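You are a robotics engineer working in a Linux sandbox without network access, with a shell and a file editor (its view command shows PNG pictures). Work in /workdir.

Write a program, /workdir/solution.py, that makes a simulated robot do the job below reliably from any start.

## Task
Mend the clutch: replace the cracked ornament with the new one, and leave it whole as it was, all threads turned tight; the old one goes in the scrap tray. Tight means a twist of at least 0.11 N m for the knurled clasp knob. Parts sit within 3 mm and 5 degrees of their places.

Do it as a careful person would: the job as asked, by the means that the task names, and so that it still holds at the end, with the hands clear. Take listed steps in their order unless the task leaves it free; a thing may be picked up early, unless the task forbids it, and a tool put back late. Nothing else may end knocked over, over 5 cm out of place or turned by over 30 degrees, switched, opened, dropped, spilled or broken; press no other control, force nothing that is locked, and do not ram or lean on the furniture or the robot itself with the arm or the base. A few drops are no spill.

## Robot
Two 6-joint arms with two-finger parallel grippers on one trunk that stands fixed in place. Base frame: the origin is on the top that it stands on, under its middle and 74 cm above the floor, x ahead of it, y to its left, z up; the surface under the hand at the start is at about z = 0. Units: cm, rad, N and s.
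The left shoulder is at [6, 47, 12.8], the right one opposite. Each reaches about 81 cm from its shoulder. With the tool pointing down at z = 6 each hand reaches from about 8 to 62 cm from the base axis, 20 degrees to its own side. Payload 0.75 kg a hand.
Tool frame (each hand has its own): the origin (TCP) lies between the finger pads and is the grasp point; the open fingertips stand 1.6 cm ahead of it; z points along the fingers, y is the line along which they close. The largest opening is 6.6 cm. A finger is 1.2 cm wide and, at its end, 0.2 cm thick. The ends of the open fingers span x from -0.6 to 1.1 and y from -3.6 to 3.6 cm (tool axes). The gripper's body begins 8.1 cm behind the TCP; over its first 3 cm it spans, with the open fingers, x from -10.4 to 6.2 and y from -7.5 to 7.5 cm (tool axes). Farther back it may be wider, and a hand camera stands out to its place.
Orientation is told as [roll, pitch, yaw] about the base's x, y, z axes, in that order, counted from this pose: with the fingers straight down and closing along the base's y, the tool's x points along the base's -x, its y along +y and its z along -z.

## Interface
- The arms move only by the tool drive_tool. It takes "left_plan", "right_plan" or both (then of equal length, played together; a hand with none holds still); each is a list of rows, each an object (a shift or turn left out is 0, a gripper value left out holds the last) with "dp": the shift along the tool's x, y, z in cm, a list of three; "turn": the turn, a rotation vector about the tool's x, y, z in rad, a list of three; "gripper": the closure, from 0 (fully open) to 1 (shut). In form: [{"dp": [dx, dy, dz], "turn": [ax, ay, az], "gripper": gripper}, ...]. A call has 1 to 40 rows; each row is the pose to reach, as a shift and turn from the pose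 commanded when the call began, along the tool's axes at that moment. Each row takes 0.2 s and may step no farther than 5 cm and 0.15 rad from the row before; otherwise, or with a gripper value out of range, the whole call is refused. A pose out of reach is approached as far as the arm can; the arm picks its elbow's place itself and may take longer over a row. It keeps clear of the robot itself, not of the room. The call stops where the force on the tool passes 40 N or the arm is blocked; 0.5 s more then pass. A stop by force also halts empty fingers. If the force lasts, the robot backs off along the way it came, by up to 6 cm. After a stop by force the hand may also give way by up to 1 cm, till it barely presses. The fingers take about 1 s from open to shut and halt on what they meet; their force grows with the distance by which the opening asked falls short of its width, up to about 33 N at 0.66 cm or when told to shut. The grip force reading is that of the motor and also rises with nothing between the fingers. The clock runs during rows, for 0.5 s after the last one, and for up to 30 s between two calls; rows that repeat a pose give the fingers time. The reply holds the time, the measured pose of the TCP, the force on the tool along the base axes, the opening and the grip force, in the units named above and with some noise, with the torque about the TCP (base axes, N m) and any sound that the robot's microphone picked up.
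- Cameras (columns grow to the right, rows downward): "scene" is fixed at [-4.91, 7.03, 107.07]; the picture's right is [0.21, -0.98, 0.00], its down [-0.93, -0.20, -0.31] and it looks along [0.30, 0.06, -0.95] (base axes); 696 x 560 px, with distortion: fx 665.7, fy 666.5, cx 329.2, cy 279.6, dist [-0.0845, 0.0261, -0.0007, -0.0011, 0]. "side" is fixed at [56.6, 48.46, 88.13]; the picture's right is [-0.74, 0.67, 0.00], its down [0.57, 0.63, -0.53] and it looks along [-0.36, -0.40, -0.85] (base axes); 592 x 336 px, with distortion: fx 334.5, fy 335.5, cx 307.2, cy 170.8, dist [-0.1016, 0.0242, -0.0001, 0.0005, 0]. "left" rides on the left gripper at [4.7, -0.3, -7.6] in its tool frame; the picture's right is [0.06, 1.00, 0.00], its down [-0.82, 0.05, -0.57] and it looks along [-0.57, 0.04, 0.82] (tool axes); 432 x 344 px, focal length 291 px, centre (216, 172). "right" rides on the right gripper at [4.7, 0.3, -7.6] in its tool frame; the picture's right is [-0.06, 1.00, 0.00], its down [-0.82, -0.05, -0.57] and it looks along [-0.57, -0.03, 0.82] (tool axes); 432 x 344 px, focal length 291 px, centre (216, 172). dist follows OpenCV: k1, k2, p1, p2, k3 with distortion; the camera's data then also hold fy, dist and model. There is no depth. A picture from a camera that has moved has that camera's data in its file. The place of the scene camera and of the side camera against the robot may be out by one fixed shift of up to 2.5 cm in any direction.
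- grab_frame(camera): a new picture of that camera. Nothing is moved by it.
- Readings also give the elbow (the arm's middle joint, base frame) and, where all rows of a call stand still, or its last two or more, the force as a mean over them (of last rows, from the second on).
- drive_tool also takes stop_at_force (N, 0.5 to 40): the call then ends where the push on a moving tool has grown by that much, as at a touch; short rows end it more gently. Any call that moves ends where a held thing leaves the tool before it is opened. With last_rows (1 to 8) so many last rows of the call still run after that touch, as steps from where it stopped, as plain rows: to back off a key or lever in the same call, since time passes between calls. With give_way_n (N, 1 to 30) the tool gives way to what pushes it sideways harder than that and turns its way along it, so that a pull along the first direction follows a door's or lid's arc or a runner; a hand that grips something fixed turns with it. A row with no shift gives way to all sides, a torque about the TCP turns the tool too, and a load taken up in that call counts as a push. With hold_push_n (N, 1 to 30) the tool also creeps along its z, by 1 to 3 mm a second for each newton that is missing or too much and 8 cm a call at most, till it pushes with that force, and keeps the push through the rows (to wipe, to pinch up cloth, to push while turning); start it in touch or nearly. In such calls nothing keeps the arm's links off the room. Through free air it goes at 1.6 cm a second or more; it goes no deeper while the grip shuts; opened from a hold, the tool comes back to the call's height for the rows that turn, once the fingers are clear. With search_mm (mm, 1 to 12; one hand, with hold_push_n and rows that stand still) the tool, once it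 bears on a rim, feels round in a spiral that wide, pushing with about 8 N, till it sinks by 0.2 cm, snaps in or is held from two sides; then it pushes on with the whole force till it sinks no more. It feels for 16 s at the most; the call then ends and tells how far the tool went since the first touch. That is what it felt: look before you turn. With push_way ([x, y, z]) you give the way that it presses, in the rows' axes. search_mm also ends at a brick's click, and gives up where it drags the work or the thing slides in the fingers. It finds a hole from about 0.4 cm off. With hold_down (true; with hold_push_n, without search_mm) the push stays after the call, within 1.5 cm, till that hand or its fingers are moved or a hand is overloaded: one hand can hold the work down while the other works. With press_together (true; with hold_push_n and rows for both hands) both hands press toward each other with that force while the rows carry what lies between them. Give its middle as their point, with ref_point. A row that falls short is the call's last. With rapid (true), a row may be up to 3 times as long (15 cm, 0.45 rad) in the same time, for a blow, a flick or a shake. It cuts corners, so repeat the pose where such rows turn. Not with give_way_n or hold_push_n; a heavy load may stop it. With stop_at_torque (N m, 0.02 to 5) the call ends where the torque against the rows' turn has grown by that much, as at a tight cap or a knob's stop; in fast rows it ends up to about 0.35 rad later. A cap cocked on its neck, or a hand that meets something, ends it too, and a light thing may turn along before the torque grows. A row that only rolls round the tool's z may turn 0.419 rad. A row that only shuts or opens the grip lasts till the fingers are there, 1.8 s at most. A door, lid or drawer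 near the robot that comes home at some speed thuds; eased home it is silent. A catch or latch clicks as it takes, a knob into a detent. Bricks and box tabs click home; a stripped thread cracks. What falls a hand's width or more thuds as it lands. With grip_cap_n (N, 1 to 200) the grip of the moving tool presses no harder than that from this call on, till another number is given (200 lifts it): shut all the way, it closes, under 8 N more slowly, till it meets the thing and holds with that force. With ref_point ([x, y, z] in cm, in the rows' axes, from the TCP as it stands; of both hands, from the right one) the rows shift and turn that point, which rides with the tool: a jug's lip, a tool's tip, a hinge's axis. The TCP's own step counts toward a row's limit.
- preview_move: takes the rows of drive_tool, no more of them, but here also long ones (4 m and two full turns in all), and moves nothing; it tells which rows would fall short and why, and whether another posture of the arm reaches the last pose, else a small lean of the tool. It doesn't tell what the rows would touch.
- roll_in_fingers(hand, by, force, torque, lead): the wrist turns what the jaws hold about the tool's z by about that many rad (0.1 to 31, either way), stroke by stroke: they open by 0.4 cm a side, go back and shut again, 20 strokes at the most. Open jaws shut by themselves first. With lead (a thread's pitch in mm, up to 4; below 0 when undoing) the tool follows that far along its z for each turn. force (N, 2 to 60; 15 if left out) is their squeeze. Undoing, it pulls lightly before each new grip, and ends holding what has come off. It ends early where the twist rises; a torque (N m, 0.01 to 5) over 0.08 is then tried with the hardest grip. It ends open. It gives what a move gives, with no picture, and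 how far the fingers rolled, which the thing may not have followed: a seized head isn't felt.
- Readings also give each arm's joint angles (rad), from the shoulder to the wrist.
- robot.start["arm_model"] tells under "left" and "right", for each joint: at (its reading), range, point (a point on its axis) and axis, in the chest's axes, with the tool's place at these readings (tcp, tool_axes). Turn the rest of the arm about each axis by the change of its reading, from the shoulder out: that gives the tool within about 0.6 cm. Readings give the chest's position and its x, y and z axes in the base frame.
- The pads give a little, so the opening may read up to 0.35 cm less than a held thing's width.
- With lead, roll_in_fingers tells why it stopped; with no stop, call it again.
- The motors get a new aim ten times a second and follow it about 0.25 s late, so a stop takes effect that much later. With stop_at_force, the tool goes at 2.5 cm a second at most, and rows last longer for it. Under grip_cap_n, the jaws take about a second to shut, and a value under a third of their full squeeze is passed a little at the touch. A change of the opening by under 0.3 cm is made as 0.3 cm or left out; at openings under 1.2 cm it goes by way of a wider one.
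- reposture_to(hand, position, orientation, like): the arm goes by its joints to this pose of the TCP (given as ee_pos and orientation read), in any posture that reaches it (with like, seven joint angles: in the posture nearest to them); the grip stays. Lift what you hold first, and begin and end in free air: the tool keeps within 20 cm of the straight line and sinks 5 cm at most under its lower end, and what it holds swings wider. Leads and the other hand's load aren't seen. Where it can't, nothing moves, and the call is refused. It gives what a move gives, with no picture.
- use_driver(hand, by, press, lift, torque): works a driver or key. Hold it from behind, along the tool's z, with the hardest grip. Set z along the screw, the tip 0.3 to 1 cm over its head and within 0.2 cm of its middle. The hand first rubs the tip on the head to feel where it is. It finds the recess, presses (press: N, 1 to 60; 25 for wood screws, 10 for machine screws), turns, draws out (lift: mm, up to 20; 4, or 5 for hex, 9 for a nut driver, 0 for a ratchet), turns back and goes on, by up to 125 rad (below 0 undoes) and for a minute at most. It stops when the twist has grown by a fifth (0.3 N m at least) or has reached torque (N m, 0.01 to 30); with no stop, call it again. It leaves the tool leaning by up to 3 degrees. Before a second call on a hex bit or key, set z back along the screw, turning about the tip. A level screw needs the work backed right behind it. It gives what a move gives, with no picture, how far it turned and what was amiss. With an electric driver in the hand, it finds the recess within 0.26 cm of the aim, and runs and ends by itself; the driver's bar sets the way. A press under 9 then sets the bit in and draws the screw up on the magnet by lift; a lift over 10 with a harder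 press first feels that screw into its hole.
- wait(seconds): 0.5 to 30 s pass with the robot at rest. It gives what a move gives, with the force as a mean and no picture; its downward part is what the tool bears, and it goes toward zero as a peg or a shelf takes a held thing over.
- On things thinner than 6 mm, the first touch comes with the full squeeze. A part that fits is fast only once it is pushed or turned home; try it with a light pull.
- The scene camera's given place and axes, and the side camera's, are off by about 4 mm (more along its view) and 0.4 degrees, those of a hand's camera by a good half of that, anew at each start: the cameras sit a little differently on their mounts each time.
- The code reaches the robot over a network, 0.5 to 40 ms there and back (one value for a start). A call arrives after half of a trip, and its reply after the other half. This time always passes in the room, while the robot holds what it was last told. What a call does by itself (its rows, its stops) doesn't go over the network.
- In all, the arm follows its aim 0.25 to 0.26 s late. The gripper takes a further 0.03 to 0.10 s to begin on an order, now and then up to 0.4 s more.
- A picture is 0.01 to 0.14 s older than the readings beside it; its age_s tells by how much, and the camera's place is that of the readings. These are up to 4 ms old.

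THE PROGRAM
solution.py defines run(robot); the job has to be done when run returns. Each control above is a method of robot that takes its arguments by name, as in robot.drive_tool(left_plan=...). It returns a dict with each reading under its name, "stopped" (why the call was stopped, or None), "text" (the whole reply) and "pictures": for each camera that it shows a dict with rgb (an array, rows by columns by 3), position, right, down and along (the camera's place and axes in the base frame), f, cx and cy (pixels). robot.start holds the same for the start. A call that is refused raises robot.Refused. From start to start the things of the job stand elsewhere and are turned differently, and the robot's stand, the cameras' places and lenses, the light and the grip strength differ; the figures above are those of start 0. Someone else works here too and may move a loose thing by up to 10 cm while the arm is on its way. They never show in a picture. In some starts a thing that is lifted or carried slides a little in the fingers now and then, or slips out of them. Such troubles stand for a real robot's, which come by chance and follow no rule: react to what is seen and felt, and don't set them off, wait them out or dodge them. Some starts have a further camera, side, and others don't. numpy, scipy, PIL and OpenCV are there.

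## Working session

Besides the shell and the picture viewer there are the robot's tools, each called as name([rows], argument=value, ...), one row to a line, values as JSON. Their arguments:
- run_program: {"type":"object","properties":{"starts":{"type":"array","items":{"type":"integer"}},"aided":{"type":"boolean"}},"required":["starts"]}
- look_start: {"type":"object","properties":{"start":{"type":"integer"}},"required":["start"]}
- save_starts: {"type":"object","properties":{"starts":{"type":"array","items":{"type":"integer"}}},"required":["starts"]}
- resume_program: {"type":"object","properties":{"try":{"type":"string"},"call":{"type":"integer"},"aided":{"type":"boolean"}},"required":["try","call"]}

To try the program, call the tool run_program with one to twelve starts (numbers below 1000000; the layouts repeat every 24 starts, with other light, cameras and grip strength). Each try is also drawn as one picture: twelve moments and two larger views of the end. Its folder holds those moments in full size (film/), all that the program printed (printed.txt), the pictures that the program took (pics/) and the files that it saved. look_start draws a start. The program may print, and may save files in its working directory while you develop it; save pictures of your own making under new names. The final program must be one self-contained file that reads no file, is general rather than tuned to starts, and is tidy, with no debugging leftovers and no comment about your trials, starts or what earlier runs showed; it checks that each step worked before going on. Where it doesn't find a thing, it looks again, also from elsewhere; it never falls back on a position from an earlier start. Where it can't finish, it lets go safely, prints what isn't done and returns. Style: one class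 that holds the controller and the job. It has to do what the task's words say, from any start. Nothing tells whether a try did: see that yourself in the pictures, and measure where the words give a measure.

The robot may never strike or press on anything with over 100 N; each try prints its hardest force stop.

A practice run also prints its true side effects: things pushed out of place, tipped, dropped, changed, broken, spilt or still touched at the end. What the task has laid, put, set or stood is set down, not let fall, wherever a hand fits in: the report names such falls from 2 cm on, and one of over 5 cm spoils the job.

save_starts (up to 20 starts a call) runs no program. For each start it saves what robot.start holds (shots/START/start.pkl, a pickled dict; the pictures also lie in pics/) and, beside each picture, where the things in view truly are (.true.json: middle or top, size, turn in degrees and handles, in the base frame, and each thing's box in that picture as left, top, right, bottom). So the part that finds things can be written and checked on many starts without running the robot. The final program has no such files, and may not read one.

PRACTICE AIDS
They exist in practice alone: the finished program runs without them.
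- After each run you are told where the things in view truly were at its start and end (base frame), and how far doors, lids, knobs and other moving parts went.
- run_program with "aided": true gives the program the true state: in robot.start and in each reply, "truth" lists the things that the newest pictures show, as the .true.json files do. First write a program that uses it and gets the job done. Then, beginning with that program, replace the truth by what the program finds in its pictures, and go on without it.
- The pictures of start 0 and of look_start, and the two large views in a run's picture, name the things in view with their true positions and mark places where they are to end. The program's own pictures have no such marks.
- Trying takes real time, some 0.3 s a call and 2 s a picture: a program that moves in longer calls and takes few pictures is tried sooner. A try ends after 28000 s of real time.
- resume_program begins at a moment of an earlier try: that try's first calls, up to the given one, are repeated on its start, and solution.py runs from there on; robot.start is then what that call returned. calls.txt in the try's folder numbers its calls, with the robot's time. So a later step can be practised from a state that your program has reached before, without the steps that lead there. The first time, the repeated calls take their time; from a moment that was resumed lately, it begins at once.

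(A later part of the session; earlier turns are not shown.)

View /tmp/m.png

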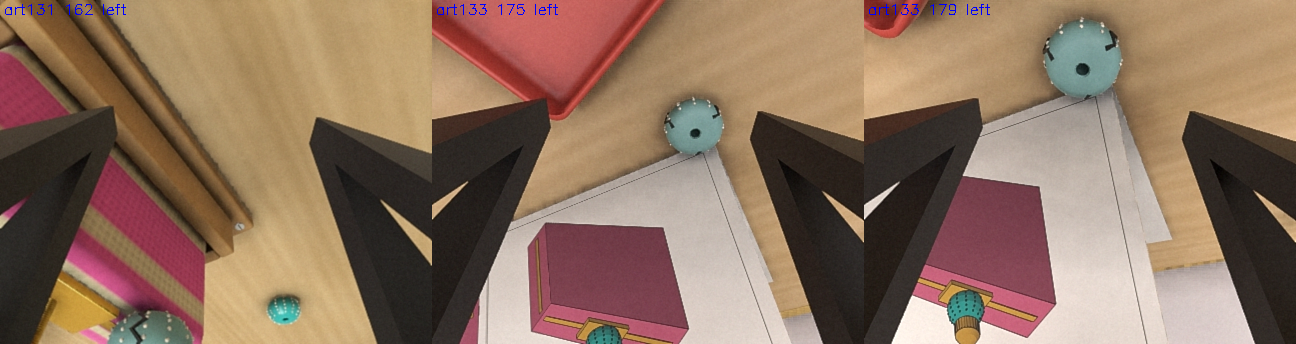

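```bash
cd /workdir; ls; ls src dev; wc -l src/main.py; cat src/mk.sh; sed -n 1,420p src/main.py
```

```text
__pycache__
dev
pics
runs
shots
solution.py
src
start0
dev:
K.pkl
K2.pkl
V.pkl
V2.pkl
V3.pkl
W.pkl
ba.py
ba2.py
ba3.py
base.py
c1.py
c2.py
col.py
common.py
f1.py
f2.py
fing.py
fitgeo.py
g0.png
g1.png
g1.py
g2.png
g2.py
g3.png
g3.py
geo.py
h.png
h1.py
hy.py
i1.py
i2.py
i3.py
i4.py
j1.py
k1.py
k2.py
k3.py
k4.py
k5.py
k6.py
k7.py
k8.py
k9.py
kin.py
l.png
lg.py
pic.py
s1.py
s10.py
s11.py
s12.py
s2.py
s3.py
s4.py
s5.py
s6.py
s7.py
s8.py
s9.py
sheet.py
stones.py
stones2.py
stones3.py
t1.py
t2.py
t3.py
t4.py
t_br.py
t_mask.py
t_stones.py
t_survey.py
tr.sh
v1.py
w1.py
w2.py

src:
a_prims.py
debug.py
e0.py
e1.py
e2.py
e3.py
e4.py
e5.py
e6.py
e7.py
e8.py
e9.py
main.py
main_v1.py
main_v10.py
main_v11.py
main_v12.py
main_v13.py
main_v14.py
main_v2.py
main_v3.py
main_v4.py
main_v5.py
main_v6.py
main_v7.py
main_v8.py
main_v9.py
mk.sh
1518 src/main.py
#!/bin/bash
# usage: mk.sh [experiment file]
cd /workdir/src; cat main.py debug.py $1 > ../solution.py; python3 -m py_compile ../solution.py && echo built
"""Replace the cracked ornament on a box clutch and screw its clasp knob back on.

Units are cm, rad and N; poses are 4 x 4 matrices. The joint readings are only roughly true, so
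each arm is calibrated on pictures of the clutch and then steered by what its own camera sees.
"""
from itertools import cycle, product
from types import SimpleNamespace

import cv2
import numpy as np
from numpy.linalg import inv, norm, solve
from scipy.linalg import block_diag
from scipy.ndimage import map_coordinates, maximum_filter
from scipy.spatial import KDTree
from scipy.spatial.transform import Rotation

# The clutch, in its own frame: x along it, z up its stud, the origin on the plate at the stud's foot.
PLATE_HEIGHT, PLATE_X, PLATE_Y = 12.1, 2.452, 1.326
HALF_LENGTH, HALF_WIDTH, TOP, FILLET = 8.426, 2.365, -0.52, 0.738
TOP_STRIPES = ((-1.015, 0.345), (1.261, 1.837))
SIDE_STRIPES = ((-1.839, 1), (-3.122, -1), (-6.792, 1))
STUD_LENGTH, THREAD_LENGTH, PITCH = 2.7, 0.5, 0.08
THREAD_ANGLE = 2 * np.pi * THREAD_LENGTH / PITCH
TIGHT, AMPLY_TIGHT = 0.15, 0.22
HOLDER_HALF = (10.5, 4.5)
TRAY_HALF, TRAY_FLOOR, TRAY_RIM = (7.0, 5.5), 0.4, 2.5

# The loose parts are solids of revolution, 2 cm high: (radius, height) about their middles.
HALF_HEIGHT = 1.0
ORNAMENT_PROFILE = [(0.8, -1.0), (1.55, -0.9), (1.78, -0.7), (1.84, -0.5), (1.85, -0.21), (1.81, 0.13),
                    (1.64, 0.44), (1.39, 0.7), (0.95, 0.87), (0.4, 0.96)]
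STONE_RINGS = ((1.846, -0.623), (1.907, -0.223), (1.859, 0.137), (1.662, 0.441), (1.38, 0.695))
STONE_STEP = np.pi / 6
WAIST = (0, 0, -0.38)
KNOB_PROFILE = [(0.85, -1.03), (1.26, -0.85), (1.26, 0.09), (1.05, 0.38), (0.8, 0.6), (0.45, 0.77), (0.01, 0.83)]

# The gripper, in the tool frame: the outline of a shut finger as the camera sees it, and boxes round the hand.
FINGER = np.array([(0.955, 1.7, -0.1), (0.895, 0, 1.51), (-0.142, 0, 1.52), (-0.806, 0, -2.43),
                   (-1.4, 0, -6), (-1.4, 9, -6), (1, 9, -1.2), (1, 2.9, -1.2)])
HAND_BOXES = (((-0.6, -3.7, 0.0), (1.1, 3.7, 1.6)), ((-1.2, -5.5, -4.0), (1.5, 5.5, -1.5)),
              ((-3.0, -7.5, -12.0), (3.0, 7.5, -7.0)), ((-10.4, -2.8, -14.0), (6.2, 2.8, -8.1)))
FULL_OPENING = 6.6
TRAVEL_HEIGHT, SIDE_ROOM = 20.5, 57.5
WRIST_ROLL = 2.6
JOINT_RANGES = np.array([(-3.05, 3.05), (-1.8, 1.22), (0.2, 3.1), (-1.25, 1.25), (0.3, 2.2), (-3.05, 3.05)])
LEANS = (0, 0.15, 0.3, 0.45, 0.6, -0.3, -0.5)
LOWEST_LEANS = (-0.78, 0.95)

# Colours, as ranges of log(green / red), log(blue / green) and log(brightness), less those of the table.
TABLE_TINT = (-0.185, -0.32, 5.0)
COLOURS = {
    'pink': ((-2.0, 0.38, -1.3), (-0.32, 1.4, 1.2)),
    'red': ((-2.0, -0.2, -1.6), (-0.37, 0.35, 1.2)),
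    'turquoise': ((0.63, 0.02, -1.4), (3.0, 0.55, 1.2)),
    'teal': ((0.25, 0.02, -1.1), (0.63, 0.4, 1.2)),
    'gold': ((-0.47, -3.0, -1.3), (0.14, -0.3, 1.2)),
    'wood': ((-0.15, -0.2, -1.1), (0.15, 0.11, 1.2)),
    'paper': ((0.02, 0.13, -0.42), (0.25, 0.38, 1.2)),
}


# ---------------------------------------------------------------------------------- geometry

def pose(shift=(0, 0, 0), turn=(0, 0, 0)):
    """The pose with this position and rotation vector."""
    result = np.eye(4)
    result[:3, :3] = cv2.Rodrigues(np.array(turn, float))[0]
    result[:3, 3] = shift
    return result


def nudged(frame, change):
    """A pose after a shift and a turn along its own axes."""
    return frame @ pose(change[:3], change[3:])


def raised(frame, height):
    return pose((0, 0, height)) @ frame


def turn_of(frame):
    return Rotation.from_matrix(frame[:3, :3]).as_rotvec()


def apply(frame, points):
    return np.asarray(points, float) @ frame[:3, :3].T + frame[:3, 3]


def spread(shift, turn):
    """The covariance of a pose with these standard deviations."""
    return np.diag(np.r_[np.broadcast_to(shift, 3), np.broadcast_to(turn, 3)] ** 2)


def hand_pose(point, yaw, lean, held=(0, 0, 0)):
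    """The tool pose that has `held` at `point`, pointing down and by `lean` toward `yaw`."""
    return pose(point, (0, 0, yaw)) @ pose(turn=(0, np.pi - lean, 0)) @ pose(-np.array(held))


def resting_poses(height, tilt):
    """The ways in which a loose part can lie: upright, upside down, or on its side at this height and tilt."""
    sides = [pose((0, 0, height), (0, 0, turn * np.pi / 4)) @ pose(turn=(0, tilt, 0)) for turn in range(8)]
    return [pose((0, 0, HALF_HEIGHT)), pose((0, 0, 0.9), (np.pi, 0, 0))] + sides


def box_distance(points, frame, half_size):
    """The signed distance of points from a box."""
    beyond = abs(apply(inv(frame), points)) - half_size
    return norm(np.maximum(beyond, 0), axis=-1) + np.minimum(beyond.max(-1), 0)


def chain(arm, angles):
    """The tool pose at these joint angles, and each joint's axis and a point on it."""
    frame, axes, points = arm.chest, [], []
    for axis, point, angle in zip(arm.axes, arm.points, angles - arm.zero):
        axes.append(frame[:3, :3] @ axis)
        points.append(apply(frame, point))
        step = pose(turn=axis * angle)
        step[:3, 3] = point - step[:3, :3] @ point
        frame = frame @ step
    return frame @ arm.tool, np.array(axes), np.array(points)


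def forward(arm, angles):
    return chain(arm, angles)[0]


def inverse(arm, target, angles):
    """The joint angles near `angles` that bring the tool closest to the pose `target`."""
    for _ in range(20):
        frame, axes, points = chain(arm, angles)
        miss = np.r_[(target - frame)[:3, 3] / 30, turn_of(target @ inv(frame))]
        if norm(miss) < 1e-5:
            break
        slope = np.hstack([np.cross(axes, frame[:3, 3] - points) / 30, axes])
        step = solve(slope @ slope.T + 1e-4 * np.eye(6), slope @ miss)
        angles = angles + step / max(1, 2 * abs(step).max())
    return angles


def bearing(arm, point):
    """The direction in which the arm reaches out to a point."""
    return np.arctan2(point[1] - arm.points[0][1], point[0] - arm.points[0][0])


def slack(arm, angles):
    """How far the joints stay from the ends of their useful ranges, and the elbow from a wall at the side."""
    elbow = chain(arm, angles)[2][2]
    return min(((angles - arm.offsets - JOINT_RANGES.T).T * (1, -1)).min(), (SIDE_ROOM - abs(elbow[1])) / 15)


def posture(arm, target):
    """Joint angles for the pose `target`, well clear of the arm's limits, or None."""
    waist = -bearing(arm, target[:3, 3])
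    roll = np.angle(np.exp(1j * (np.arctan2(-target[0, 1], target[1, 1]) + waist)))
    angles = inverse(arm, target, np.array([waist, 0.2, 1.4, 0, 1.5, roll]))
    return angles if slack(arm, angles) > 0.15 and abs(forward(arm, angles) - target).max() < 0.01 else None


def line(arm, start, end, step):
    """Joint angles along a straight tool path, along which the last joint turns evenly."""
    first, last = (forward(arm, np.r_[angles[:5], 0]) for angles in (start, end))
    shift, turn = (last - first)[:3, 3], turn_of(inv(first) @ last)
    count = int(max(norm(shift) / step, (norm(turn) + abs(end[5] - start[5])) / 0.13)) + 1
    path = []
    for share in np.arange(1, count) / count:
        guess = start + share * (end - start)
        angles = inverse(arm, pose(share * shift) @ first @ pose(turn=share * turn), np.r_[guess[:5], 0])
        path.append(angles + np.r_[np.zeros(5), guess[5]])
    return path + [end]


# ------------------------------------------------------------------------------------ vision

def camera_pose(picture):
    frame = pose(picture['position'])
    axes = np.column_stack([picture[key] for key in ('right', 'down', 'along')])
    frame[:3, :3] = Rotation.from_matrix(axes).as_matrix()
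    return frame


def project(picture, points):
    """Pixels of points that are given in the camera's frame."""
    x, y = np.moveaxis(np.clip(points[..., :2] / np.maximum(points[..., 2:], 0.01), -1.4, 1.4), -1, 0)
    if 'dist' in picture:
        k1, k2, p1, p2, k3 = picture['dist']
        r2 = x * x + y * y
        gain = 1 + r2 * (k1 + r2 * (k2 + r2 * k3))
        x, y = (x * gain + 2 * p1 * x * y + p2 * (r2 + 2 * x * x),
                y * gain + 2 * p2 * x * y + p1 * (r2 + 2 * y * y))
    return np.stack([picture['cx'] - 0.5 + picture['f'] * x,
                     picture['cy'] - 0.5 + picture.get('fy', picture['f']) * y], axis=-1)


def sample(image, pixels):
    return map_coordinates(image, [pixels[..., 1], pixels[..., 0]], order=1, mode='nearest')


def channels(picture):
    """Red, green and blue, lightly smoothed."""
    return np.moveaxis(cv2.GaussianBlur(picture['rgb'].astype(np.float32), (0, 0), 0.7), -1, 0)


def colour_gains(picture, centre):
    """Factors for red, green and blue that give the table round `centre` its usual tint."""
    points = np.concatenate([circle(90) * radius for radius in range(8, 24)]) + (*centre[:2], 0)
    pixels = project(picture, apply(inv(camera_pose(picture)), points))
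    pixels = pixels[((pixels > 0) & (pixels < picture['rgb'].shape[1::-1])).all(1)]
    colours = np.column_stack([sample(channel, pixels) for channel in channels(picture)])
    tints = np.diff(np.log(colours + 8)) - TABLE_TINT[:2]
    tints = tints[(abs(tints) < 0.35).all(1) & (colours.max(1) > 50) & (colours.max(1) < 245)]
    green, blue = np.median(tints, axis=0) if len(tints) > 100 else (0, 0)
    return np.exp([green, 0, -blue])


def overhead(picture, camera, centre, reach, cell):
    """The picture redrawn as a map of the level plane through `centre`."""
    count = int(reach / cell)
    ticks = np.arange(-count, count + 1) * cell
    points = np.dstack(np.meshgrid(ticks, ticks, 0)) + centre
    pixels = project(picture, apply(inv(camera), points)).astype(np.float32)
    red, green, blue = (np.log(cv2.remap(channel, pixels, None, cv2.INTER_LINEAR) + 8)
                        for channel in channels(picture))
    tints = np.dstack([green - red, blue - green, np.max([red, green, blue], axis=0)]) - TABLE_TINT
    view = SimpleNamespace(points=points, tints=tints, cell=cell, eye=camera[:3, 3])
    table = tints[coloured(view, 'wood') > 0]
    if len(table) > 1000:
        tints -= np.median(table, axis=0)
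    return view


def coloured(view, colour):
    low, high = COLOURS[colour]
    return ((view.tints >= low) & (view.tints <= high)).all(-1).astype(np.uint8)


def disc(view, radius):
    return cv2.getStructuringElement(cv2.MORPH_ELLIPSE, (2 * round(radius / view.cell) + 1,) * 2)


def depth(view, mask):
    """How far inside a mask each cell of the map lies."""
    return cv2.distanceTransform(mask, cv2.DIST_L2, 3) * view.cell


def printed(view):
    """Where the map shows paper, or a picture on it."""
    paper = cv2.morphologyEx(coloured(view, 'paper'), cv2.MORPH_OPEN, disc(view, 0.6))
    return cv2.morphologyEx(paper, cv2.MORPH_CLOSE, disc(view, 4)) & (1 - coloured(view, 'wood'))


def patches(view, part, expected=np.inf, grounds=('wood', 'red')):
    """Middles of the patches that may be a part lying on a ground of these colours, the largest first.

    A patch with the wrong surroundings is taken for a picture, unless the part is expected just there.
    """
    mask = coloured(view, part.colour)
    if part.colour == 'teal':  # the new ornament has a pale fringe
        mask &= 1 - cv2.dilate(coloured(view, 'turquoise'), disc(view, 0.6))
    mask = cv2.morphologyEx(mask, cv2.MORPH_CLOSE, disc(view, 0.6))
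    if part.colour == 'gold' and view.points[0, 0, 2] > PLATE_HEIGHT / 2:  # the clutch has a thin gold trim
        mask = cv2.morphologyEx(mask, cv2.MORPH_OPEN, disc(view, 0.6))
    count, labels, stats, _ = cv2.connectedComponentsWithStats(mask)
    sizes, found = stats[:, cv2.CC_STAT_AREA] * (view.cell / part.width) ** 2, []
    paper, ground = printed(view), np.max([coloured(view, colour) for colour in grounds], axis=0)
    for label in sorted(range(1, count), key=lambda label: -sizes[label]):
        if 0.3 < sizes[label] < 1.6:
            middle = view.points[labels == label].mean(0)
            radius = norm(view.points - middle, axis=-1) / part.width
            inside, around = radius < 0.4, abs(radius - 1) < 0.3
            grounded = paper[around].mean() < 0.5 and ground[around].mean() > 0.3
            if mask[inside].mean() > 0.6 and (grounded or norm(middle - expected) < 2.5):
                found.append(middle)
    return np.reshape(found, (-1, 3))


def match(view, evidence, shape, reach, yaws):
    """The score and level pose at which the pattern `shape(x, y)` fits the map of evidence best."""
    count = int(reach / view.cell)
    x, y = np.meshgrid(*[np.arange(-count, count + 1) * view.cell] * 2)
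    best = (-np.inf, None)
    for yaw in yaws:
        pattern = shape(x * np.cos(yaw) + y * np.sin(yaw), y * np.cos(yaw) - x * np.sin(yaw))
        scores = cv2.matchTemplate(evidence.astype(np.float32), pattern.astype(np.float32), cv2.TM_CCORR)
        _, score, _, (column, row) = cv2.minMaxLoc(scores / abs(pattern).sum())
        if score > best[0]:
            best = score, pose(view.points[row + count, column + count], (0, 0, yaw))
    return best


def clutch_pattern(x, y):
    """The clutch from above: positive where it is pink, negative where it is not."""
    pink = (abs(x) < HALF_LENGTH) & (abs(y) < HALF_WIDTH) & ((abs(x) > PLATE_X) | (abs(y) > 1.9))
    for low, high in TOP_STRIPES:
        pink &= (y < low) | (y > high)
    return 2.0 * pink - ((abs(x) < HALF_LENGTH + 1.2) & (abs(y) < HALF_WIDTH + 0.5))


def tray_pattern(x, y):
    beyond = np.maximum(abs(x) - TRAY_HALF[0], abs(y) - TRAY_HALF[1])
    return 2.0 * (beyond < 0) - (beyond < 2)


def clutch_on(view, yaws=np.arange(0, 2 * np.pi, np.pi / 36), least=0.45):
    """The clutch's pose on a map at the height of its top, or None."""
    evidence = (2.0 * (coloured(view, 'pink') > printed(view)) - 1) * (view.tints[..., 2] > -0.9)
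    score, frame = match(view, evidence, clutch_pattern, 10, yaws)
    return raised(frame, -TOP) if score > least else None


def tray_on(view):
    """The pose of the tray's floor on a map at the height of its rim, or None."""
    evidence = 1.0 * coloured(view, 'red') - coloured(view, 'wood')
    score, frame = match(view, evidence, tray_pattern, 11, np.arange(0, np.pi, np.pi / 24))
    return raised(frame, TRAY_FLOOR - TRAY_RIM) if score > 0.45 else None


def edge(start, end, inward, count):
    """Points on a straight edge, as rows of [point, direction along it, direction inward]."""
    start, end = np.array(start, float), np.array(end, float)
    return np.array([[start + step * (end - start), end - start, inward]
                     for step in (np.arange(count) + 0.5) / count])


def grazing(centre, eye, side):
    """In a plane: the outward normal where a ray from `eye` grazes a fillet round `centre`."""
    way = np.subtract(eye, centre)
    angle = np.arctan2(way[1], way[0]) - side * np.arccos(min(FILLET / norm(way), 1))
    return np.array([np.cos(angle), np.sin(angle)])


def clutch_edges(eye):
    """The borders of the clutch's pink cloth as seen from `eye`, but for those its parts may hide."""
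    rows = []
    for side in (-1, 1):
        for stripe in TOP_STRIPES:
            for y, way in zip(stripe, (-1, 1)):
                rows.append(edge((side * 2.9, y, TOP), (side * 7.5, y, TOP), (0, way, 0), 12))
        y, z = side * PLATE_Y, TOP * (side * eye[1] > PLATE_Y)
        rows.append(edge((-2.25, y, z), (2.25, y, z), (0, side, 0), 14))
        x, z = side * PLATE_X, TOP * (side * eye[0] > PLATE_X)
        rows.append(edge((x, 0.5, z), (x, 1.2, z), (side, 0, 0), 4))
        if side * eye[1] < HALF_WIDTH - 0.3:
            centre = (side * (HALF_WIDTH - FILLET), TOP - FILLET)
            normal = grazing(centre, eye[1:], side)
            y, z = centre + FILLET * normal
            rows.append(edge((-7.6, y, z), (7.6, y, z), (0, *-normal), 30))
        if side * eye[0] < HALF_LENGTH - 0.3:
            centre = (side * (HALF_LENGTH - FILLET), TOP - FILLET)
            normal = grazing(centre, eye[::2], side)
            x, z = centre + FILLET * normal
            for low, high in ((-1.8, -1.2), (0.5, 1.2)):
                rows.append(edge((x, low, z), (x, high, z), (-normal[0], 0, -normal[1]), 4))
        if abs(eye[1]) > HALF_WIDTH + 2 and side * eye[0] < HALF_LENGTH - 1:
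            near = np.sign(eye[1])
            centre = (side * (HALF_LENGTH - FILLET), near * (HALF_WIDTH - FILLET))
            normal = grazing(centre, eye[:2], side * near)
            x, y = centre + FILLET * normal
            rows.append(edge((x, y, -3.4), (x, y, -6.4), (*-normal, 0), 6))
    for z, way in SIDE_STRIPES[:2]:
        if -eye[1] - HALF_WIDTH > 0.15 * (eye[2] - z):
            rows.append(edge((-7.5, -HALF_WIDTH, z), (7.5, -HALF_WIDTH, z), (0, 0, way), 24))
    rows = np.concatenate(rows)
    return rows[~hidden(rows[:, 0], eye, (0, 0, 1), (2.15, 2.15, 1.45))
                & ~hidden(rows[:, 0], eye, (0, 0, 3), (1.6, 1.6, 1.4))]


def hidden(points, eye, centre, radii):
    """Which points an ellipsoid hides from `eye`."""
    start, way = (points - centre) / radii, (eye - points) / radii
    share = np.clip(-(start * way).sum(1) / (way * way).sum(1), 0, 1)
    return norm(start + share[:, None] * way, axis=1) < 1


def circle(count):
    angles = np.linspace(0, 2 * np.pi, count, endpoint=False)
    return np.column_stack([np.cos(angles), np.sin(angles), 0 * angles])


def part_edges(part, eye):
    """The outline of a loose part as seen from `eye`, with the mouth of its bore if it has one."""
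    ring = circle(96)
    points = np.concatenate([ring * radius + (0, 0, z) for radius, z in part.profile])
    rays = Rotation.align_vectors([(0, 0, 1)], [eye])[0].apply(eye - points)
    flat = (100 * rays[:, :2] / rays[:, 2:]).astype(np.float32)
    hull = cv2.convexHull(flat, returnPoints=False).ravel()
    hull = np.r_[hull, hull[0]]
    lengths = np.r_[0, np.cumsum(norm(np.diff(flat[hull], axis=0), axis=1))]
    steps = np.linspace(0, lengths[-1], 80, endpoint=False)
    outline = np.column_stack([np.interp(steps, lengths, column) for column in points[hull].T])
    rows = [np.stack([outline, np.roll(outline, 1, 0) - np.roll(outline, -1, 0), -outline], axis=1)]
    if part.bore and abs(eye[2]) > 0.3 * norm(eye):
        mouth, end = circle(16), (0, 0, np.sign(eye[2]) * HALF_HEIGHT)
        rows.append(np.stack([mouth * part.bore + end, np.roll(mouth, 4, 0), mouth], axis=1))
    return np.concatenate(rows)


def hole_contrast(picture, frame):
    """How much darker than its rim the middle of the knob's underside looks, for this pose in the camera."""
    middles = np.concatenate([circle(12) * radius for radius in (0, 0.12, 0.24)]) - (0, 0, HALF_HEIGHT)
    inner, outer = (sample(channels(picture)[0], project(picture, apply(frame, middles[:, None] + circle(12) * radius)))
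                    for radius in (0.1, 0.5))
    return (np.percentile(outer, 20, axis=1) / (inner.mean(1) + 5)).max()


def finger(side, opening):
    return (FINGER + (0, opening / 2, 0)) * (1, side, 1)


def finger_edges(_eye):
    """The outline of the two open fingertips."""
    rows = []
    for side in (-1, 1):
        outer, near, far, back = finger(side, FULL_OPENING)[:4]
        rows += [edge(near, outer, (-1, 0, 0), 10), edge(near, far, (0, side, 0), 10),
                 edge(far, back, (1, 0, 0), 14)]
    return np.concatenate(rows)


def refine(misses, x, prior, width):
    """Parameters near x that make `misses(x)` small, outliers aside, and their covariance."""
```

```bash
cd /workdir; sed -n 420,860p src/main.py
```

```text
    """Parameters near x that make `misses(x)` small, outliers aside, and their covariance."""
    information, miss = inv(prior), misses(x)
    slope = np.column_stack([misses(x + step) - miss for step in np.eye(len(x)) * 1e-5]) / 1e-5
    for _ in range(4):
        weighted = slope.T / (1 + (4 * miss / width) ** 2) / (0.3 * width) ** 2
        curvature = information + weighted @ slope
        x = x - solve(curvature, information @ x + weighted @ miss)
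        miss = misses(x)
    return SimpleNamespace(x=x, covariance=inv(curvature), miss=miss)


def fit_edges(picture, image, model, place, prior, widths, start=None, usable=None):
    """Fit the parameters x of `place(x)`, a thing's pose in the camera, to the edges in `image`.

    `model(eye)` lists the edges seen from a point, and `image` rises toward their inside. `prior`
    is the covariance of x about zero; `widths` are the search ranges in pixels, round by round.
    """
    fit = SimpleNamespace(x=np.zeros(len(prior)) if start is None else start)
    for width in widths:
        frame = place(fit.x)
        points, along, inward = model(inv(frame)[:3, 3]).transpose(1, 0, 2)
        pixels, ahead, inside = (project(picture, apply(frame, points + 1e-3 * way)) for way in (0, along, inward))
        normals = (ahead - pixels)[:, ::-1] * (1, -1)
        normals *= (np.sign(((inside - pixels) * normals).sum(1)) / (norm(normals, axis=1) + 1e-12))[:, None]
        offsets = np.arange(-width - 1, width + 1.1, 0.5)
        profiles = sample(image, pixels[:, None] + offsets[:, None] * normals[:, None])
        slopes = profiles[:, 2:] - profiles[:, :-2]
        peaks = slopes[:, 1:-1].argmax(1) + 1
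        before, peak, after = (slopes[np.arange(len(peaks)), peaks + k] for k in (-1, 0, 1))
        finer = 0.25 * (before - after) / np.minimum(before + after - 2 * peak, -1e-9)
        shifts = offsets[peaks + 1] + np.clip(finer, -0.5, 0.5)
        found = pixels + shifts[:, None] * normals
        seen = ((pixels > 3) & (pixels < np.array(image.shape[::-1]) - 4)).all(1)
        if usable is not None:
            seen &= usable(apply(frame, points), found)
        good = seen & (peak > 1) & (abs(shifts) < width)
        fit = refine(lambda x: ((project(picture, apply(place(x), points)) - found) * normals).sum(1)[good],
                     fit.x, prior, width)
    fit.hits = int((abs(fit.miss) < 0.8).sum())
    fit.share = fit.hits / max(seen.sum(), 1)
    return fit


def stones(eye):
    """The middles of those stones of an ornament that face `eye`."""
    radius, height = np.repeat(STONE_RINGS, 12, axis=0).T
    angle = np.arange(len(radius)) * STONE_STEP
    points = np.column_stack([radius * np.cos(angle), radius * np.sin(angle), height])
    normals = points * (1, 1, 2.4) + (0, 0, 0.5)
    return points[((eye - points) * normals).sum(1) > 0.3 * norm(eye - points, axis=1) * norm(normals, axis=1)]


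def specks(image, radius):
    """The pixels, to a fraction, at which the image has a dark speck of about this radius."""
    response = cv2.GaussianBlur(image, (0, 0), 1.8 * radius) - cv2.GaussianBlur(image, (0, 0), 0.6 * radius)
    peaks = (response == maximum_filter(response, 5)) & (response > 0.5)
    pixels = np.argwhere(peaks[1:-1, 1:-1])[:, ::-1] + 1.0
    before, peak, after = (sample(response, pixels[:, None] + step * np.eye(2)) for step in (-1, 0, 1))
    return pixels + 0.5 * (before - after) / np.minimum(before + after - 2 * peak, -1e-9)


def fit_stones(picture, image, place, prior, starts):
    """Like fit_edges, for the stones of an ornament, from the most promising of several starts."""
    found = KDTree(specks(image, max(0.075 * picture['f'] / norm(place(starts[0])[:3, 3]), 0.8)))

    def pair(x):
        frame = place(x)
        points = stones(inv(frame)[:3, 3])
        return points, *found.query(project(picture, apply(frame, points)))

    fits = []
    for start in sorted(starts, key=lambda x: np.minimum(pair(x)[1], 6).mean())[:12]:
        fit = SimpleNamespace(x=start)
        for width in (6, 4, 2.5, 1.5, 1.5):
            points, gaps, nearest = pair(fit.x)
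            points, pixels = points[gaps < width], found.data[nearest[gaps < width]]
            fit = refine(lambda x: (project(picture, apply(place(x), points)) - pixels).ravel(), fit.x, prior, width)
        gaps = pair(fit.x)[1]
        fit.hits, fit.share = np.exp(-0.5 * gaps ** 2 / 0.6 ** 2).sum(), (gaps < 0.8).mean()
        fits.append(fit)
    return max(fits, key=lambda fit: fit.hits)


# ------------------------------------------------------------------------------------- robot

class ClutchMender:
    """The controller of both arms, and the job. A step that fails raises RuntimeError."""

    def __init__(self, robot):
        self.robot = robot
        self.reading = robot.start
        self.arms = [self.make_arm(name) for name in ('left', 'right')]
        self.cameras = [name for name in ('scene', 'side') if name in robot.start['pictures']]
        self.gains = {name: colour_gains(robot.start['pictures'][name], (20, 0)) for name in self.cameras}
        self.skew = np.zeros(3)
        self.clutch = self.tray = self.table = self.turner = None
        ornament = dict(profile=ORNAMENT_PROFILE, width=3.6, bore=0.33, grip=(0.2, 0, 0.95), seat=1.0,
                        rests=resting_poses(1.7, 1.35))
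        self.old = SimpleNamespace(name='cracked ornament', colour='teal', **ornament)
        self.new = SimpleNamespace(name='new ornament', colour='turquoise', **ornament)
        self.knob = SimpleNamespace(name='knob', colour='gold', profile=KNOB_PROFILE, width=2.45, bore=0,
                                    grip=(0.1, 0, 0.85), seat=3.0, rests=resting_poses(1.25, 1.48))
        for part in (self.old, self.new, self.knob):
            part.place, part.fell, part.turns = None, False, cycle((0, 0.8, -0.8))
        self.undone = self.leeway = 0.0
        self.hand_points = np.concatenate([
            list(product(*(np.linspace(a, b, int((b - a) / spacing) + 2) for a, b in zip(low, high))))
            for (low, high), spacing in zip(HAND_BOXES, (0.6, 2, 2, 2))])

    def make_arm(self, name):
        start = self.robot.start
        model = start['arm_model'][name]
        joints = [index for index, axis in enumerate(model['axis']) if any(axis)]
        axes, points, zero = (np.array(model[key], float)[joints] for key in ('axis', 'point', 'at'))
        signs = np.where((1, 0, 0, 1, 0, 1), -np.sign(axes[0, 2]), 1)  # the arms are mirror images
        arm = SimpleNamespace(
            name=name, joints=joints, signs=signs, axes=axes * (signs / norm(axes, axis=1))[:, None],
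            points=points, zero=zero * signs, chest=pose(start['chest position']),
            tool=pose(model['tcp'], turn_of(np.transpose(model['tool_axes']))),
            offsets=np.zeros(6), stuck=np.zeros(2), clutch=None, doubt=None, floor=0.0, shunned=[],
            part=None, held=None, gripped=None, on_stud=False)
        arm.command = self.angles(arm)
        arm.mount = inv(arm.chest @ arm.tool) @ camera_pose(start['pictures'][name])
        arm.home = posture(arm, hand_pose((28, 0.96 * points[0][1], 28), 0, 0))
        return arm

    # Readings

    def angles(self, arm):
        return np.array(self.reading[arm.name + '_joint angles'])[arm.joints] * arm.signs

    def tool(self, arm):
        """Where the tool truly is, as far as the calibration tells."""
        return forward(arm, self.angles(arm) + arm.offsets)

    def opening(self, arm):
        return self.reading[arm.name + '_opening']

    def load(self, arm):
        """The upward push on the tool, the arm's own friction included."""
        return self.reading[arm.name + '_contact_force'][2]

    def twist(self, arm):
        """The torque against tightening, the wrist's own friction included."""
        return -self.tool(arm)[:3, 2] @ self.reading[arm.name + '_moment']

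    def grab(self, camera):
        """A fresh picture, rid of the camera's colour cast."""
        picture = self.robot.grab_frame(camera=camera)['pictures'][camera]
        return dict(picture, rgb=picture['rgb'] * self.gains.get(camera, 1))

    def holds(self, arm, part):
        return -1.1 < self.opening(arm) - part.width < 0.5 and self.reading[arm.name + '_grasp_force'] > 3

    def foot(self, arm):
        """The middle of the held part's underside, in the clutch's frame."""
        return apply(inv(arm.clutch) @ self.tool(arm) @ arm.held, (0, 0, -HALF_HEIGHT))

    # Moving

    def drive(self, arm, rows, **options):
        """Play rows; tells whether they ran to their end."""
        try:
            self.reading = self.robot.drive_tool(**{arm.name + '_plan': rows}, **options)
        except self.robot.Refused as refusal:
            raise RuntimeError(f'a move was refused: {refusal}') from refusal
        if self.reading['stopped']:
            arm.command = self.angles(arm)
        elif any('out of reach' in key for key in self.reading):
            arm.command = self.angles(arm)
            arm.shunned.append(arm.command + arm.offsets)
            raise RuntimeError(f'the {arm.name} arm fell short')
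        if arm.part and not self.holds(arm, arm.part):  # it may only have slid a little
            self.reading = dict(self.robot.wait(seconds=1.5), stopped=self.reading['stopped'])
        if arm.part and not self.holds(arm, arm.part):
            part, arm.part = arm.part, None
            part.place, part.fell = (self.tool(arm) @ arm.held)[:3, 3] * (1, 1, 0), True
            raise RuntimeError(f'the {part.name} slipped out of the fingers')
        return not self.reading['stopped']

    def follow(self, arm, command, step=3.0):
        """Take the commanded pose in a straight line to that of these joint angles."""
        path = line(arm, arm.command, command, step)
        for first in range(0, len(path), 20):
            origin = inv(forward(arm, arm.command))
            frames = [origin @ forward(arm, angles) for angles in path[first:first + 20]]
            arm.command = path[first:first + 20][-1]
            rows = [{'dp': frame[:3, 3].tolist(), 'turn': turn_of(frame).tolist()} for frame in frames]
            if not self.drive(arm, rows + rows[-1:] * (len(rows) > 2)):
                arm.shunned.append(arm.command + arm.offsets)
                raise RuntimeError(f'the {arm.name} arm was stopped: {self.reading["stopped"]}')

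    def move(self, arm, goal, step=3.0):
        """Go to true joint angles, allowing for the sag that the arm has now."""
        self.follow(arm, goal - arm.offsets + np.clip(arm.command - self.angles(arm), -0.08, 0.08), step)

    def shift(self, arm, rise, aside=(0, 0)):
        """Move the commanded pose truly up or down, and sideways."""
        angles = self.angles(arm) + arm.offsets
        self.follow(arm, arm.command + inverse(arm, pose((*aside, rise)) @ self.tool(arm), angles) - angles, 1.0)

    def settle(self, arm, target, tolerance=0.18):
        """Go to a nearby pose, and work off what sag and friction leave of the way."""
        goal = inverse(arm, target, self.angles(arm) + arm.offsets)
        stuck = np.zeros(6, bool)
        for _ in range(9):
            miss = inv(target) @ self.tool(arm)
            if norm(miss[:3, 3]) < tolerance and norm(turn_of(miss)[:2]) < tolerance / 15:
                return
            before = self.angles(arm)
            self.move(arm, goal + stuck * np.clip(goal - arm.offsets - before, -0.003, 0.003), 1.5)
            stuck = abs(self.angles(arm) - before) < 0.001
        if norm((self.tool(arm) - target)[:3, 3]) > 1:
            raise RuntimeError(f'the {arm.name} arm does not get to its place')

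    def steer(self, arm, point, target, rise=0.0):
        """Move up or down a little, and a point of the tool toward the z axis of `target`.

        Only the waist and the wrist steer: they have the least friction, and the other joints
        stay ready to go on as they came.
        """
        fine, before = [0, 4], self.angles(arm)
        frame, axes, points = chain(arm, before + arm.offsets)
        slope = np.cross(axes[fine], apply(frame, point) - points[fine]) @ target[:3, :2]
        error = -solve(slope.T, apply(inv(target) @ frame, point)[:2])
        change = inverse(arm, raised(frame, rise), before + arm.offsets) - before - arm.offsets
        change[fine] += 0.8 * error + arm.stuck * np.clip(error / 2, -0.002, 0.002)
        self.follow(arm, arm.command + change)
        arm.stuck = abs(self.angles(arm) - before)[fine] < 0.001

    def centre(self, arm, point, target, tolerance):
        """Bring a point of the tool onto the z axis of `target`."""
        for count in range(12):
            if norm(apply(inv(target) @ self.tool(arm), point)[:2]) < tolerance * (1 + count / 10):
                break
            self.steer(arm, point, target)

    def slide(self, arm, point, target, height, tolerance=0.12, step=0.3):
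        """Run a point of the tool along the z axis of `target` up or down to a height above it.

        Ends early, pressing lightly, where it meets something; tells whether it got to the height.
        """
        def level():
            return apply(inv(target) @ self.tool(arm), point)[2]

        way = np.sign(height - level())
        pressed, play, firm = 0.0, 3.0, 11.0  # the joints' friction takes up the first steps
        while way * (height - level()) > 0.06:
            before = level()
            stride = min(step, max(way * (height - before), 0.12))
            if way < 0 and self.load(arm) > firm - 3:
                self.shift(arm, -stride)
            else:
                self.steer(arm, point, target, way * stride)
            gone = way * (level() - before)
            pressed += stride - gone
            if pressed > play or way < 0 and self.load(arm) > firm:
                self.shift(arm, -way * min(pressed, 2 * step) / 2)
                return False
            if gone > 0.5 * stride:
                pressed, play, firm = 0.0, 1.6, np.clip(self.load(arm) + 5, 7.5, firm)
                self.centre(arm, point, target, tolerance)
        return True

    def roll(self, arm, angle, step=0.4, **options):
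        """Roll the last joint to an angle, a lower one to tighten. Tells whether it got there."""
        turn = arm.command[5] - angle
        count = int(abs(turn) / step) + 1
        arm.command = np.r_[arm.command[:5], angle]
        return self.drive(arm, [{'turn': [0, 0, turn * row / count]} for row in range(1, count + 1)], **options)

    def open_to(self, arm, width):
        arm.part = None
        self.drive(arm, [{'gripper': max(0.0, 1 - width / FULL_OPENING)}])

    def grasp(self, arm, part, frame):
        """Shut the fingers on a part that has this pose."""
        arm.held = arm.gripped = inv(self.tool(arm)) @ frame
        self.drive(arm, [{'gripper': 1.0}])
        if not self.holds(arm, part):
            raise RuntimeError(f'the fingers did not get hold of the {part.name}')
        arm.part, arm.on_stud, part.fell = part, norm((frame - arm.clutch)[:2, 3]) < 2, False

    # Planning

    def clearance(self, arm, angles):
        """The least distance of the hand and the forearm from the robot and from what stands on the table.

        The fingertips are granted the present leeway. Postures in which the arm was once stopped count as tight.
        """
        frame, _, joints = chain(arm, angles)
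        hand = apply(frame, self.hand_points)
        points = np.vstack([hand, np.linspace(joints[2], joints[4], 12)])
        gaps = [norm(points[:, :2], axis=1) - np.where(points[:, 2] < 9, 5.5, 2.5),
                np.maximum(norm(points[:, :2] - joints[0, :2], axis=1) - 10.5, points[:, 2] - 19),
                SIDE_ROOM + 3.5 - abs(points[:, 1])]
        things = [(part.place, part.width) for part in (self.knob, self.old, self.new)
                  if part.place is not None and part is not arm.part]
        if self.table:
            feet = points * (1 - 0.5 * points[:, 2:] / norm(points, axis=1, keepdims=True))  # it leans away
            gaps.append(np.maximum(self.look_up(self.table.from_paper, feet), points[:, 2] - 27))
        clutch = self.clutch if arm.clutch is None else arm.clutch
        if clutch is not None:
            things.append((apply(clutch, (0, 0, 1.2)), 4.4))
            gaps += [box_distance(points, raised(clutch, -6), (8.5, 2.4, 5.5)) + 0.5,
                     box_distance(points, raised(clutch, -10), (*HOLDER_HALF, 2))]
        if self.tray is not None:
            walls = abs(box_distance(points, self.tray, (*TRAY_HALF, 50))) - 0.3
            gaps.append(np.maximum(walls, points[:, 2] - arm.floor - TRAY_RIM + 0.5))
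        for place, width in things:
            if norm(apply(inv(frame), place)[:2]) > 2.2:
                gaps.append(norm(points - place, axis=1) - width / 2 + 0.6)
        gap = (np.min(gaps, axis=0) + np.r_[self.leeway * (self.hand_points[:, 2] >= 0), np.full(12, -3.5)]).min()
        return min([gap] + [0.3 + 3 * abs(angles - shunned).max() for shunned in arm.shunned])

    def look_up(self, layer, points):
        return sample(layer, (points[:, :2] - self.table.points[0, 0, :2]) / self.table.cell)

    def ease(self, arm, frame, rise):
        """How roomy and easy a tool pose is, and the way down to it from `rise` above."""
        high = posture(arm, raised(frame, rise))
        low = posture(arm, frame) if rise and high is not None else high
        gap = -np.inf if low is None else self.clearance(arm, low)
        return min(gap, 2.0) + 2 * min(high[2] - 0.75, 0) if gap > 0.2 else -np.inf

    def choose_yaw(self, arm, point, lean, held, rise=0.0, wish=lambda yaw: 0):
        """The merit and yaw of the best way to have `held` at `point` and `rise` above it."""
        ahead = bearing(arm, point)
        return max((self.ease(arm, hand_pose(point, yaw, lean, held), rise) - 0.15 * abs(yaw - ahead)
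                    - abs(lean) + wish(yaw), yaw) for yaw in ahead + np.arange(-2.4, 2.5, 0.3))

    def broadside(self, yaw):
        """A wish for the camera to face the clutch's long side, where it sees the most."""
        return -abs(self.clutch[:2, 0] @ (np.cos(yaw), np.sin(yaw)))

    def plan(self, part, places, arms, leans=LEANS):
        """The arm, the lean of its tool and a yaw for each place that suit the part best, or None."""
        best, highest = None, -np.inf
        for arm, lean in product(arms, leans):
            merits, yaws = zip(*(self.choose_yaw(arm, place, lean, part.grip, 4.5,
                                                 lambda yaw: self.broadside(yaw) * (place[2] > PLATE_HEIGHT))
                                 for place in places))
            merit = min(merits) + 0.1 * sum(merits)
            if merit > highest:
                best, highest = SimpleNamespace(arm=arm, lean=lean, yaws=yaws), merit
        return best

    def grip_pose(self, arm, part, point, lean, held=None):
        """A good tool pose for having a part at a point."""
        plan = self.plan(part, [point], [arm], [lean])
        if not plan:
            raise RuntimeError(f'the {arm.name} hand has no room for the {part.name} there')
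        return hand_pose(point, plan.yaws[0], lean, part.grip if held is None else held)

    def righting_grip(self, arm, part):
        """A tool pose for taking an overturned part and the lean that brings it nearest to standing, or None."""
        heading, tilt = np.arctan2(part.rest[1, 2], part.rest[0, 2]), np.arccos(part.rest[2, 2])
        ways = [(heading, tilt), (heading + np.pi, -tilt), (heading + np.pi / 2, 0), (heading - np.pi / 2, 0)]
        if tilt > 2.3:
            ways = [(yaw, np.pi) for yaw in np.arange(0, 2 * np.pi, np.pi / 8)]
        choices = []
        for (yaw, turn), lean in product(ways, np.linspace(LOWEST_LEANS[0], 0.55, 8)):
            frame = hand_pose(apply(part.rest, WAIST), yaw, lean, (0.35, 0, 1.0))
            release = np.clip(lean + turn, *LOWEST_LEANS)
            merit = self.ease(arm, frame, 4.5) + 4 * min(abs(release - lean), abs(turn) - 0.2) - 0.5 * abs(lean)
            choices.append((merit, frame, release))
        merit, frame, release = max(choices, key=lambda choice: choice[0])
        return (frame, release) if merit > -np.inf else None

    def nearest(self, point):
        return min(self.arms, key=lambda arm: norm((point - arm.points[0])[:2]))

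    def aloft(self, arm, angles):
        """The posture from which the hand passes over everything: above this one, or leant or shifted as needed."""
        frame = forward(arm, angles)
        frame = raised(frame, max(arm.floor + TRAVEL_HEIGHT - frame[2, 3], 0))
        heading = bearing(arm, frame[:3, 3])
        outward = np.array([np.cos(heading), np.sin(heading), 0])
        lean = Rotation.align_vectors([outward - (0, 0, 1)], [frame[:3, 2]])[0].as_rotvec() @ frame[:3, :3]
        shift = outward * (12 if (frame[:3, 3] - arm.points[0]) @ outward < 40 else -12)
        for share in np.linspace(0, 1, 9):
            for target in (frame @ pose(turn=share * lean), pose(share * shift) @ frame):
                high = inverse(arm, target, angles)
                if slack(arm, np.r_[high[:5], 0]) > 0.12 and abs(forward(arm, high) - target).max() < 0.01:
                    return np.r_[high[:5], np.clip(high[5], -2.9, 2.9)]
        raise RuntimeError(f'the {arm.name} arm cannot rise here')

    def travel(self, arm, target):
        """Go up, over and down to a pose, by way of open ground where the straight line is tight."""
        goal, here = posture(arm, target), self.angles(arm) + arm.offsets
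        if goal is None:
            raise RuntimeError(f'the {arm.name} arm does not reach that far')
        up, over = self.aloft(arm, here), self.aloft(arm, goal)
        routes = [[goal]] * bool(norm((target - self.tool(arm))[:2, 3]) < 4) + [[up, over, goal]]
        for x, share in product((22, 32), (0.5, 0.8)):
            point = (forward(arm, up) * (1 - share) + forward(arm, over) * share)[:3, 3]
            between = posture(arm, hand_pose((x, *point[1:]), bearing(arm, point), 0.3))
            routes += [[up, between, over, goal]] if between is not None else []

        def room(route):
            path = [angles for leg in zip([here] + route, route) for angles in line(arm, *leg, 2)]
            return round(min(min(1.5, self.clearance(arm, angles), 20 * slack(arm, angles)) for angles in path), 1)

        for angles in max(routes, key=room):
            if abs(angles - here).max() > 0.01:
                self.move(arm, angles)
                here = angles

    def park(self, *arms):
        for arm in arms:
            if abs(self.angles(arm) + arm.offsets - arm.home).max() > 0.15:
                self.travel(arm, forward(arm, arm.home))

    def use(self, arm):
        """Clear the way for an arm, and calibrate it when it is first needed."""
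        self.park(*(other for other in self.arms if other is not arm))
        if arm.clutch is None and self.clutch is not None:
            self.calibrate(arm)

    def face(self, arm, point, distance, turn=0.0, steep=False):
        """Point the hand's camera at a point, from about `turn` off the arm's own direction."""
        held = apply(arm.mount, (0, -distance * (0.3 if steep else 0.08), distance))

        def wish(yaw):
            return -0.6 * abs(yaw - bearing(arm, point) - turn) - 3 * lean * steep

        for leans in ((-0.2, 0, 0.2, 0.4, 0.6)[not steep:], (-0.45, -0.2)):
            choices = []
            for lean in leans:
                choices.append((*self.choose_yaw(arm, point, lean, held, wish=wish), lean))
            merit, yaw, lean = max(choices)
            if merit > -np.inf:
                return self.travel(arm, hand_pose(point, yaw, lean, held))
        raise RuntimeError(f'the {arm.name} hand cannot look there')

    # Seeing from afar

    def fixed_view(self, camera, height):
        """A fresh map of the work area at a height, from a fixed camera."""
        picture = self.grab(camera)
        return overhead(picture, pose(self.skew) @ camera_pose(picture), (25, 0, height), 48, 0.15)
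```

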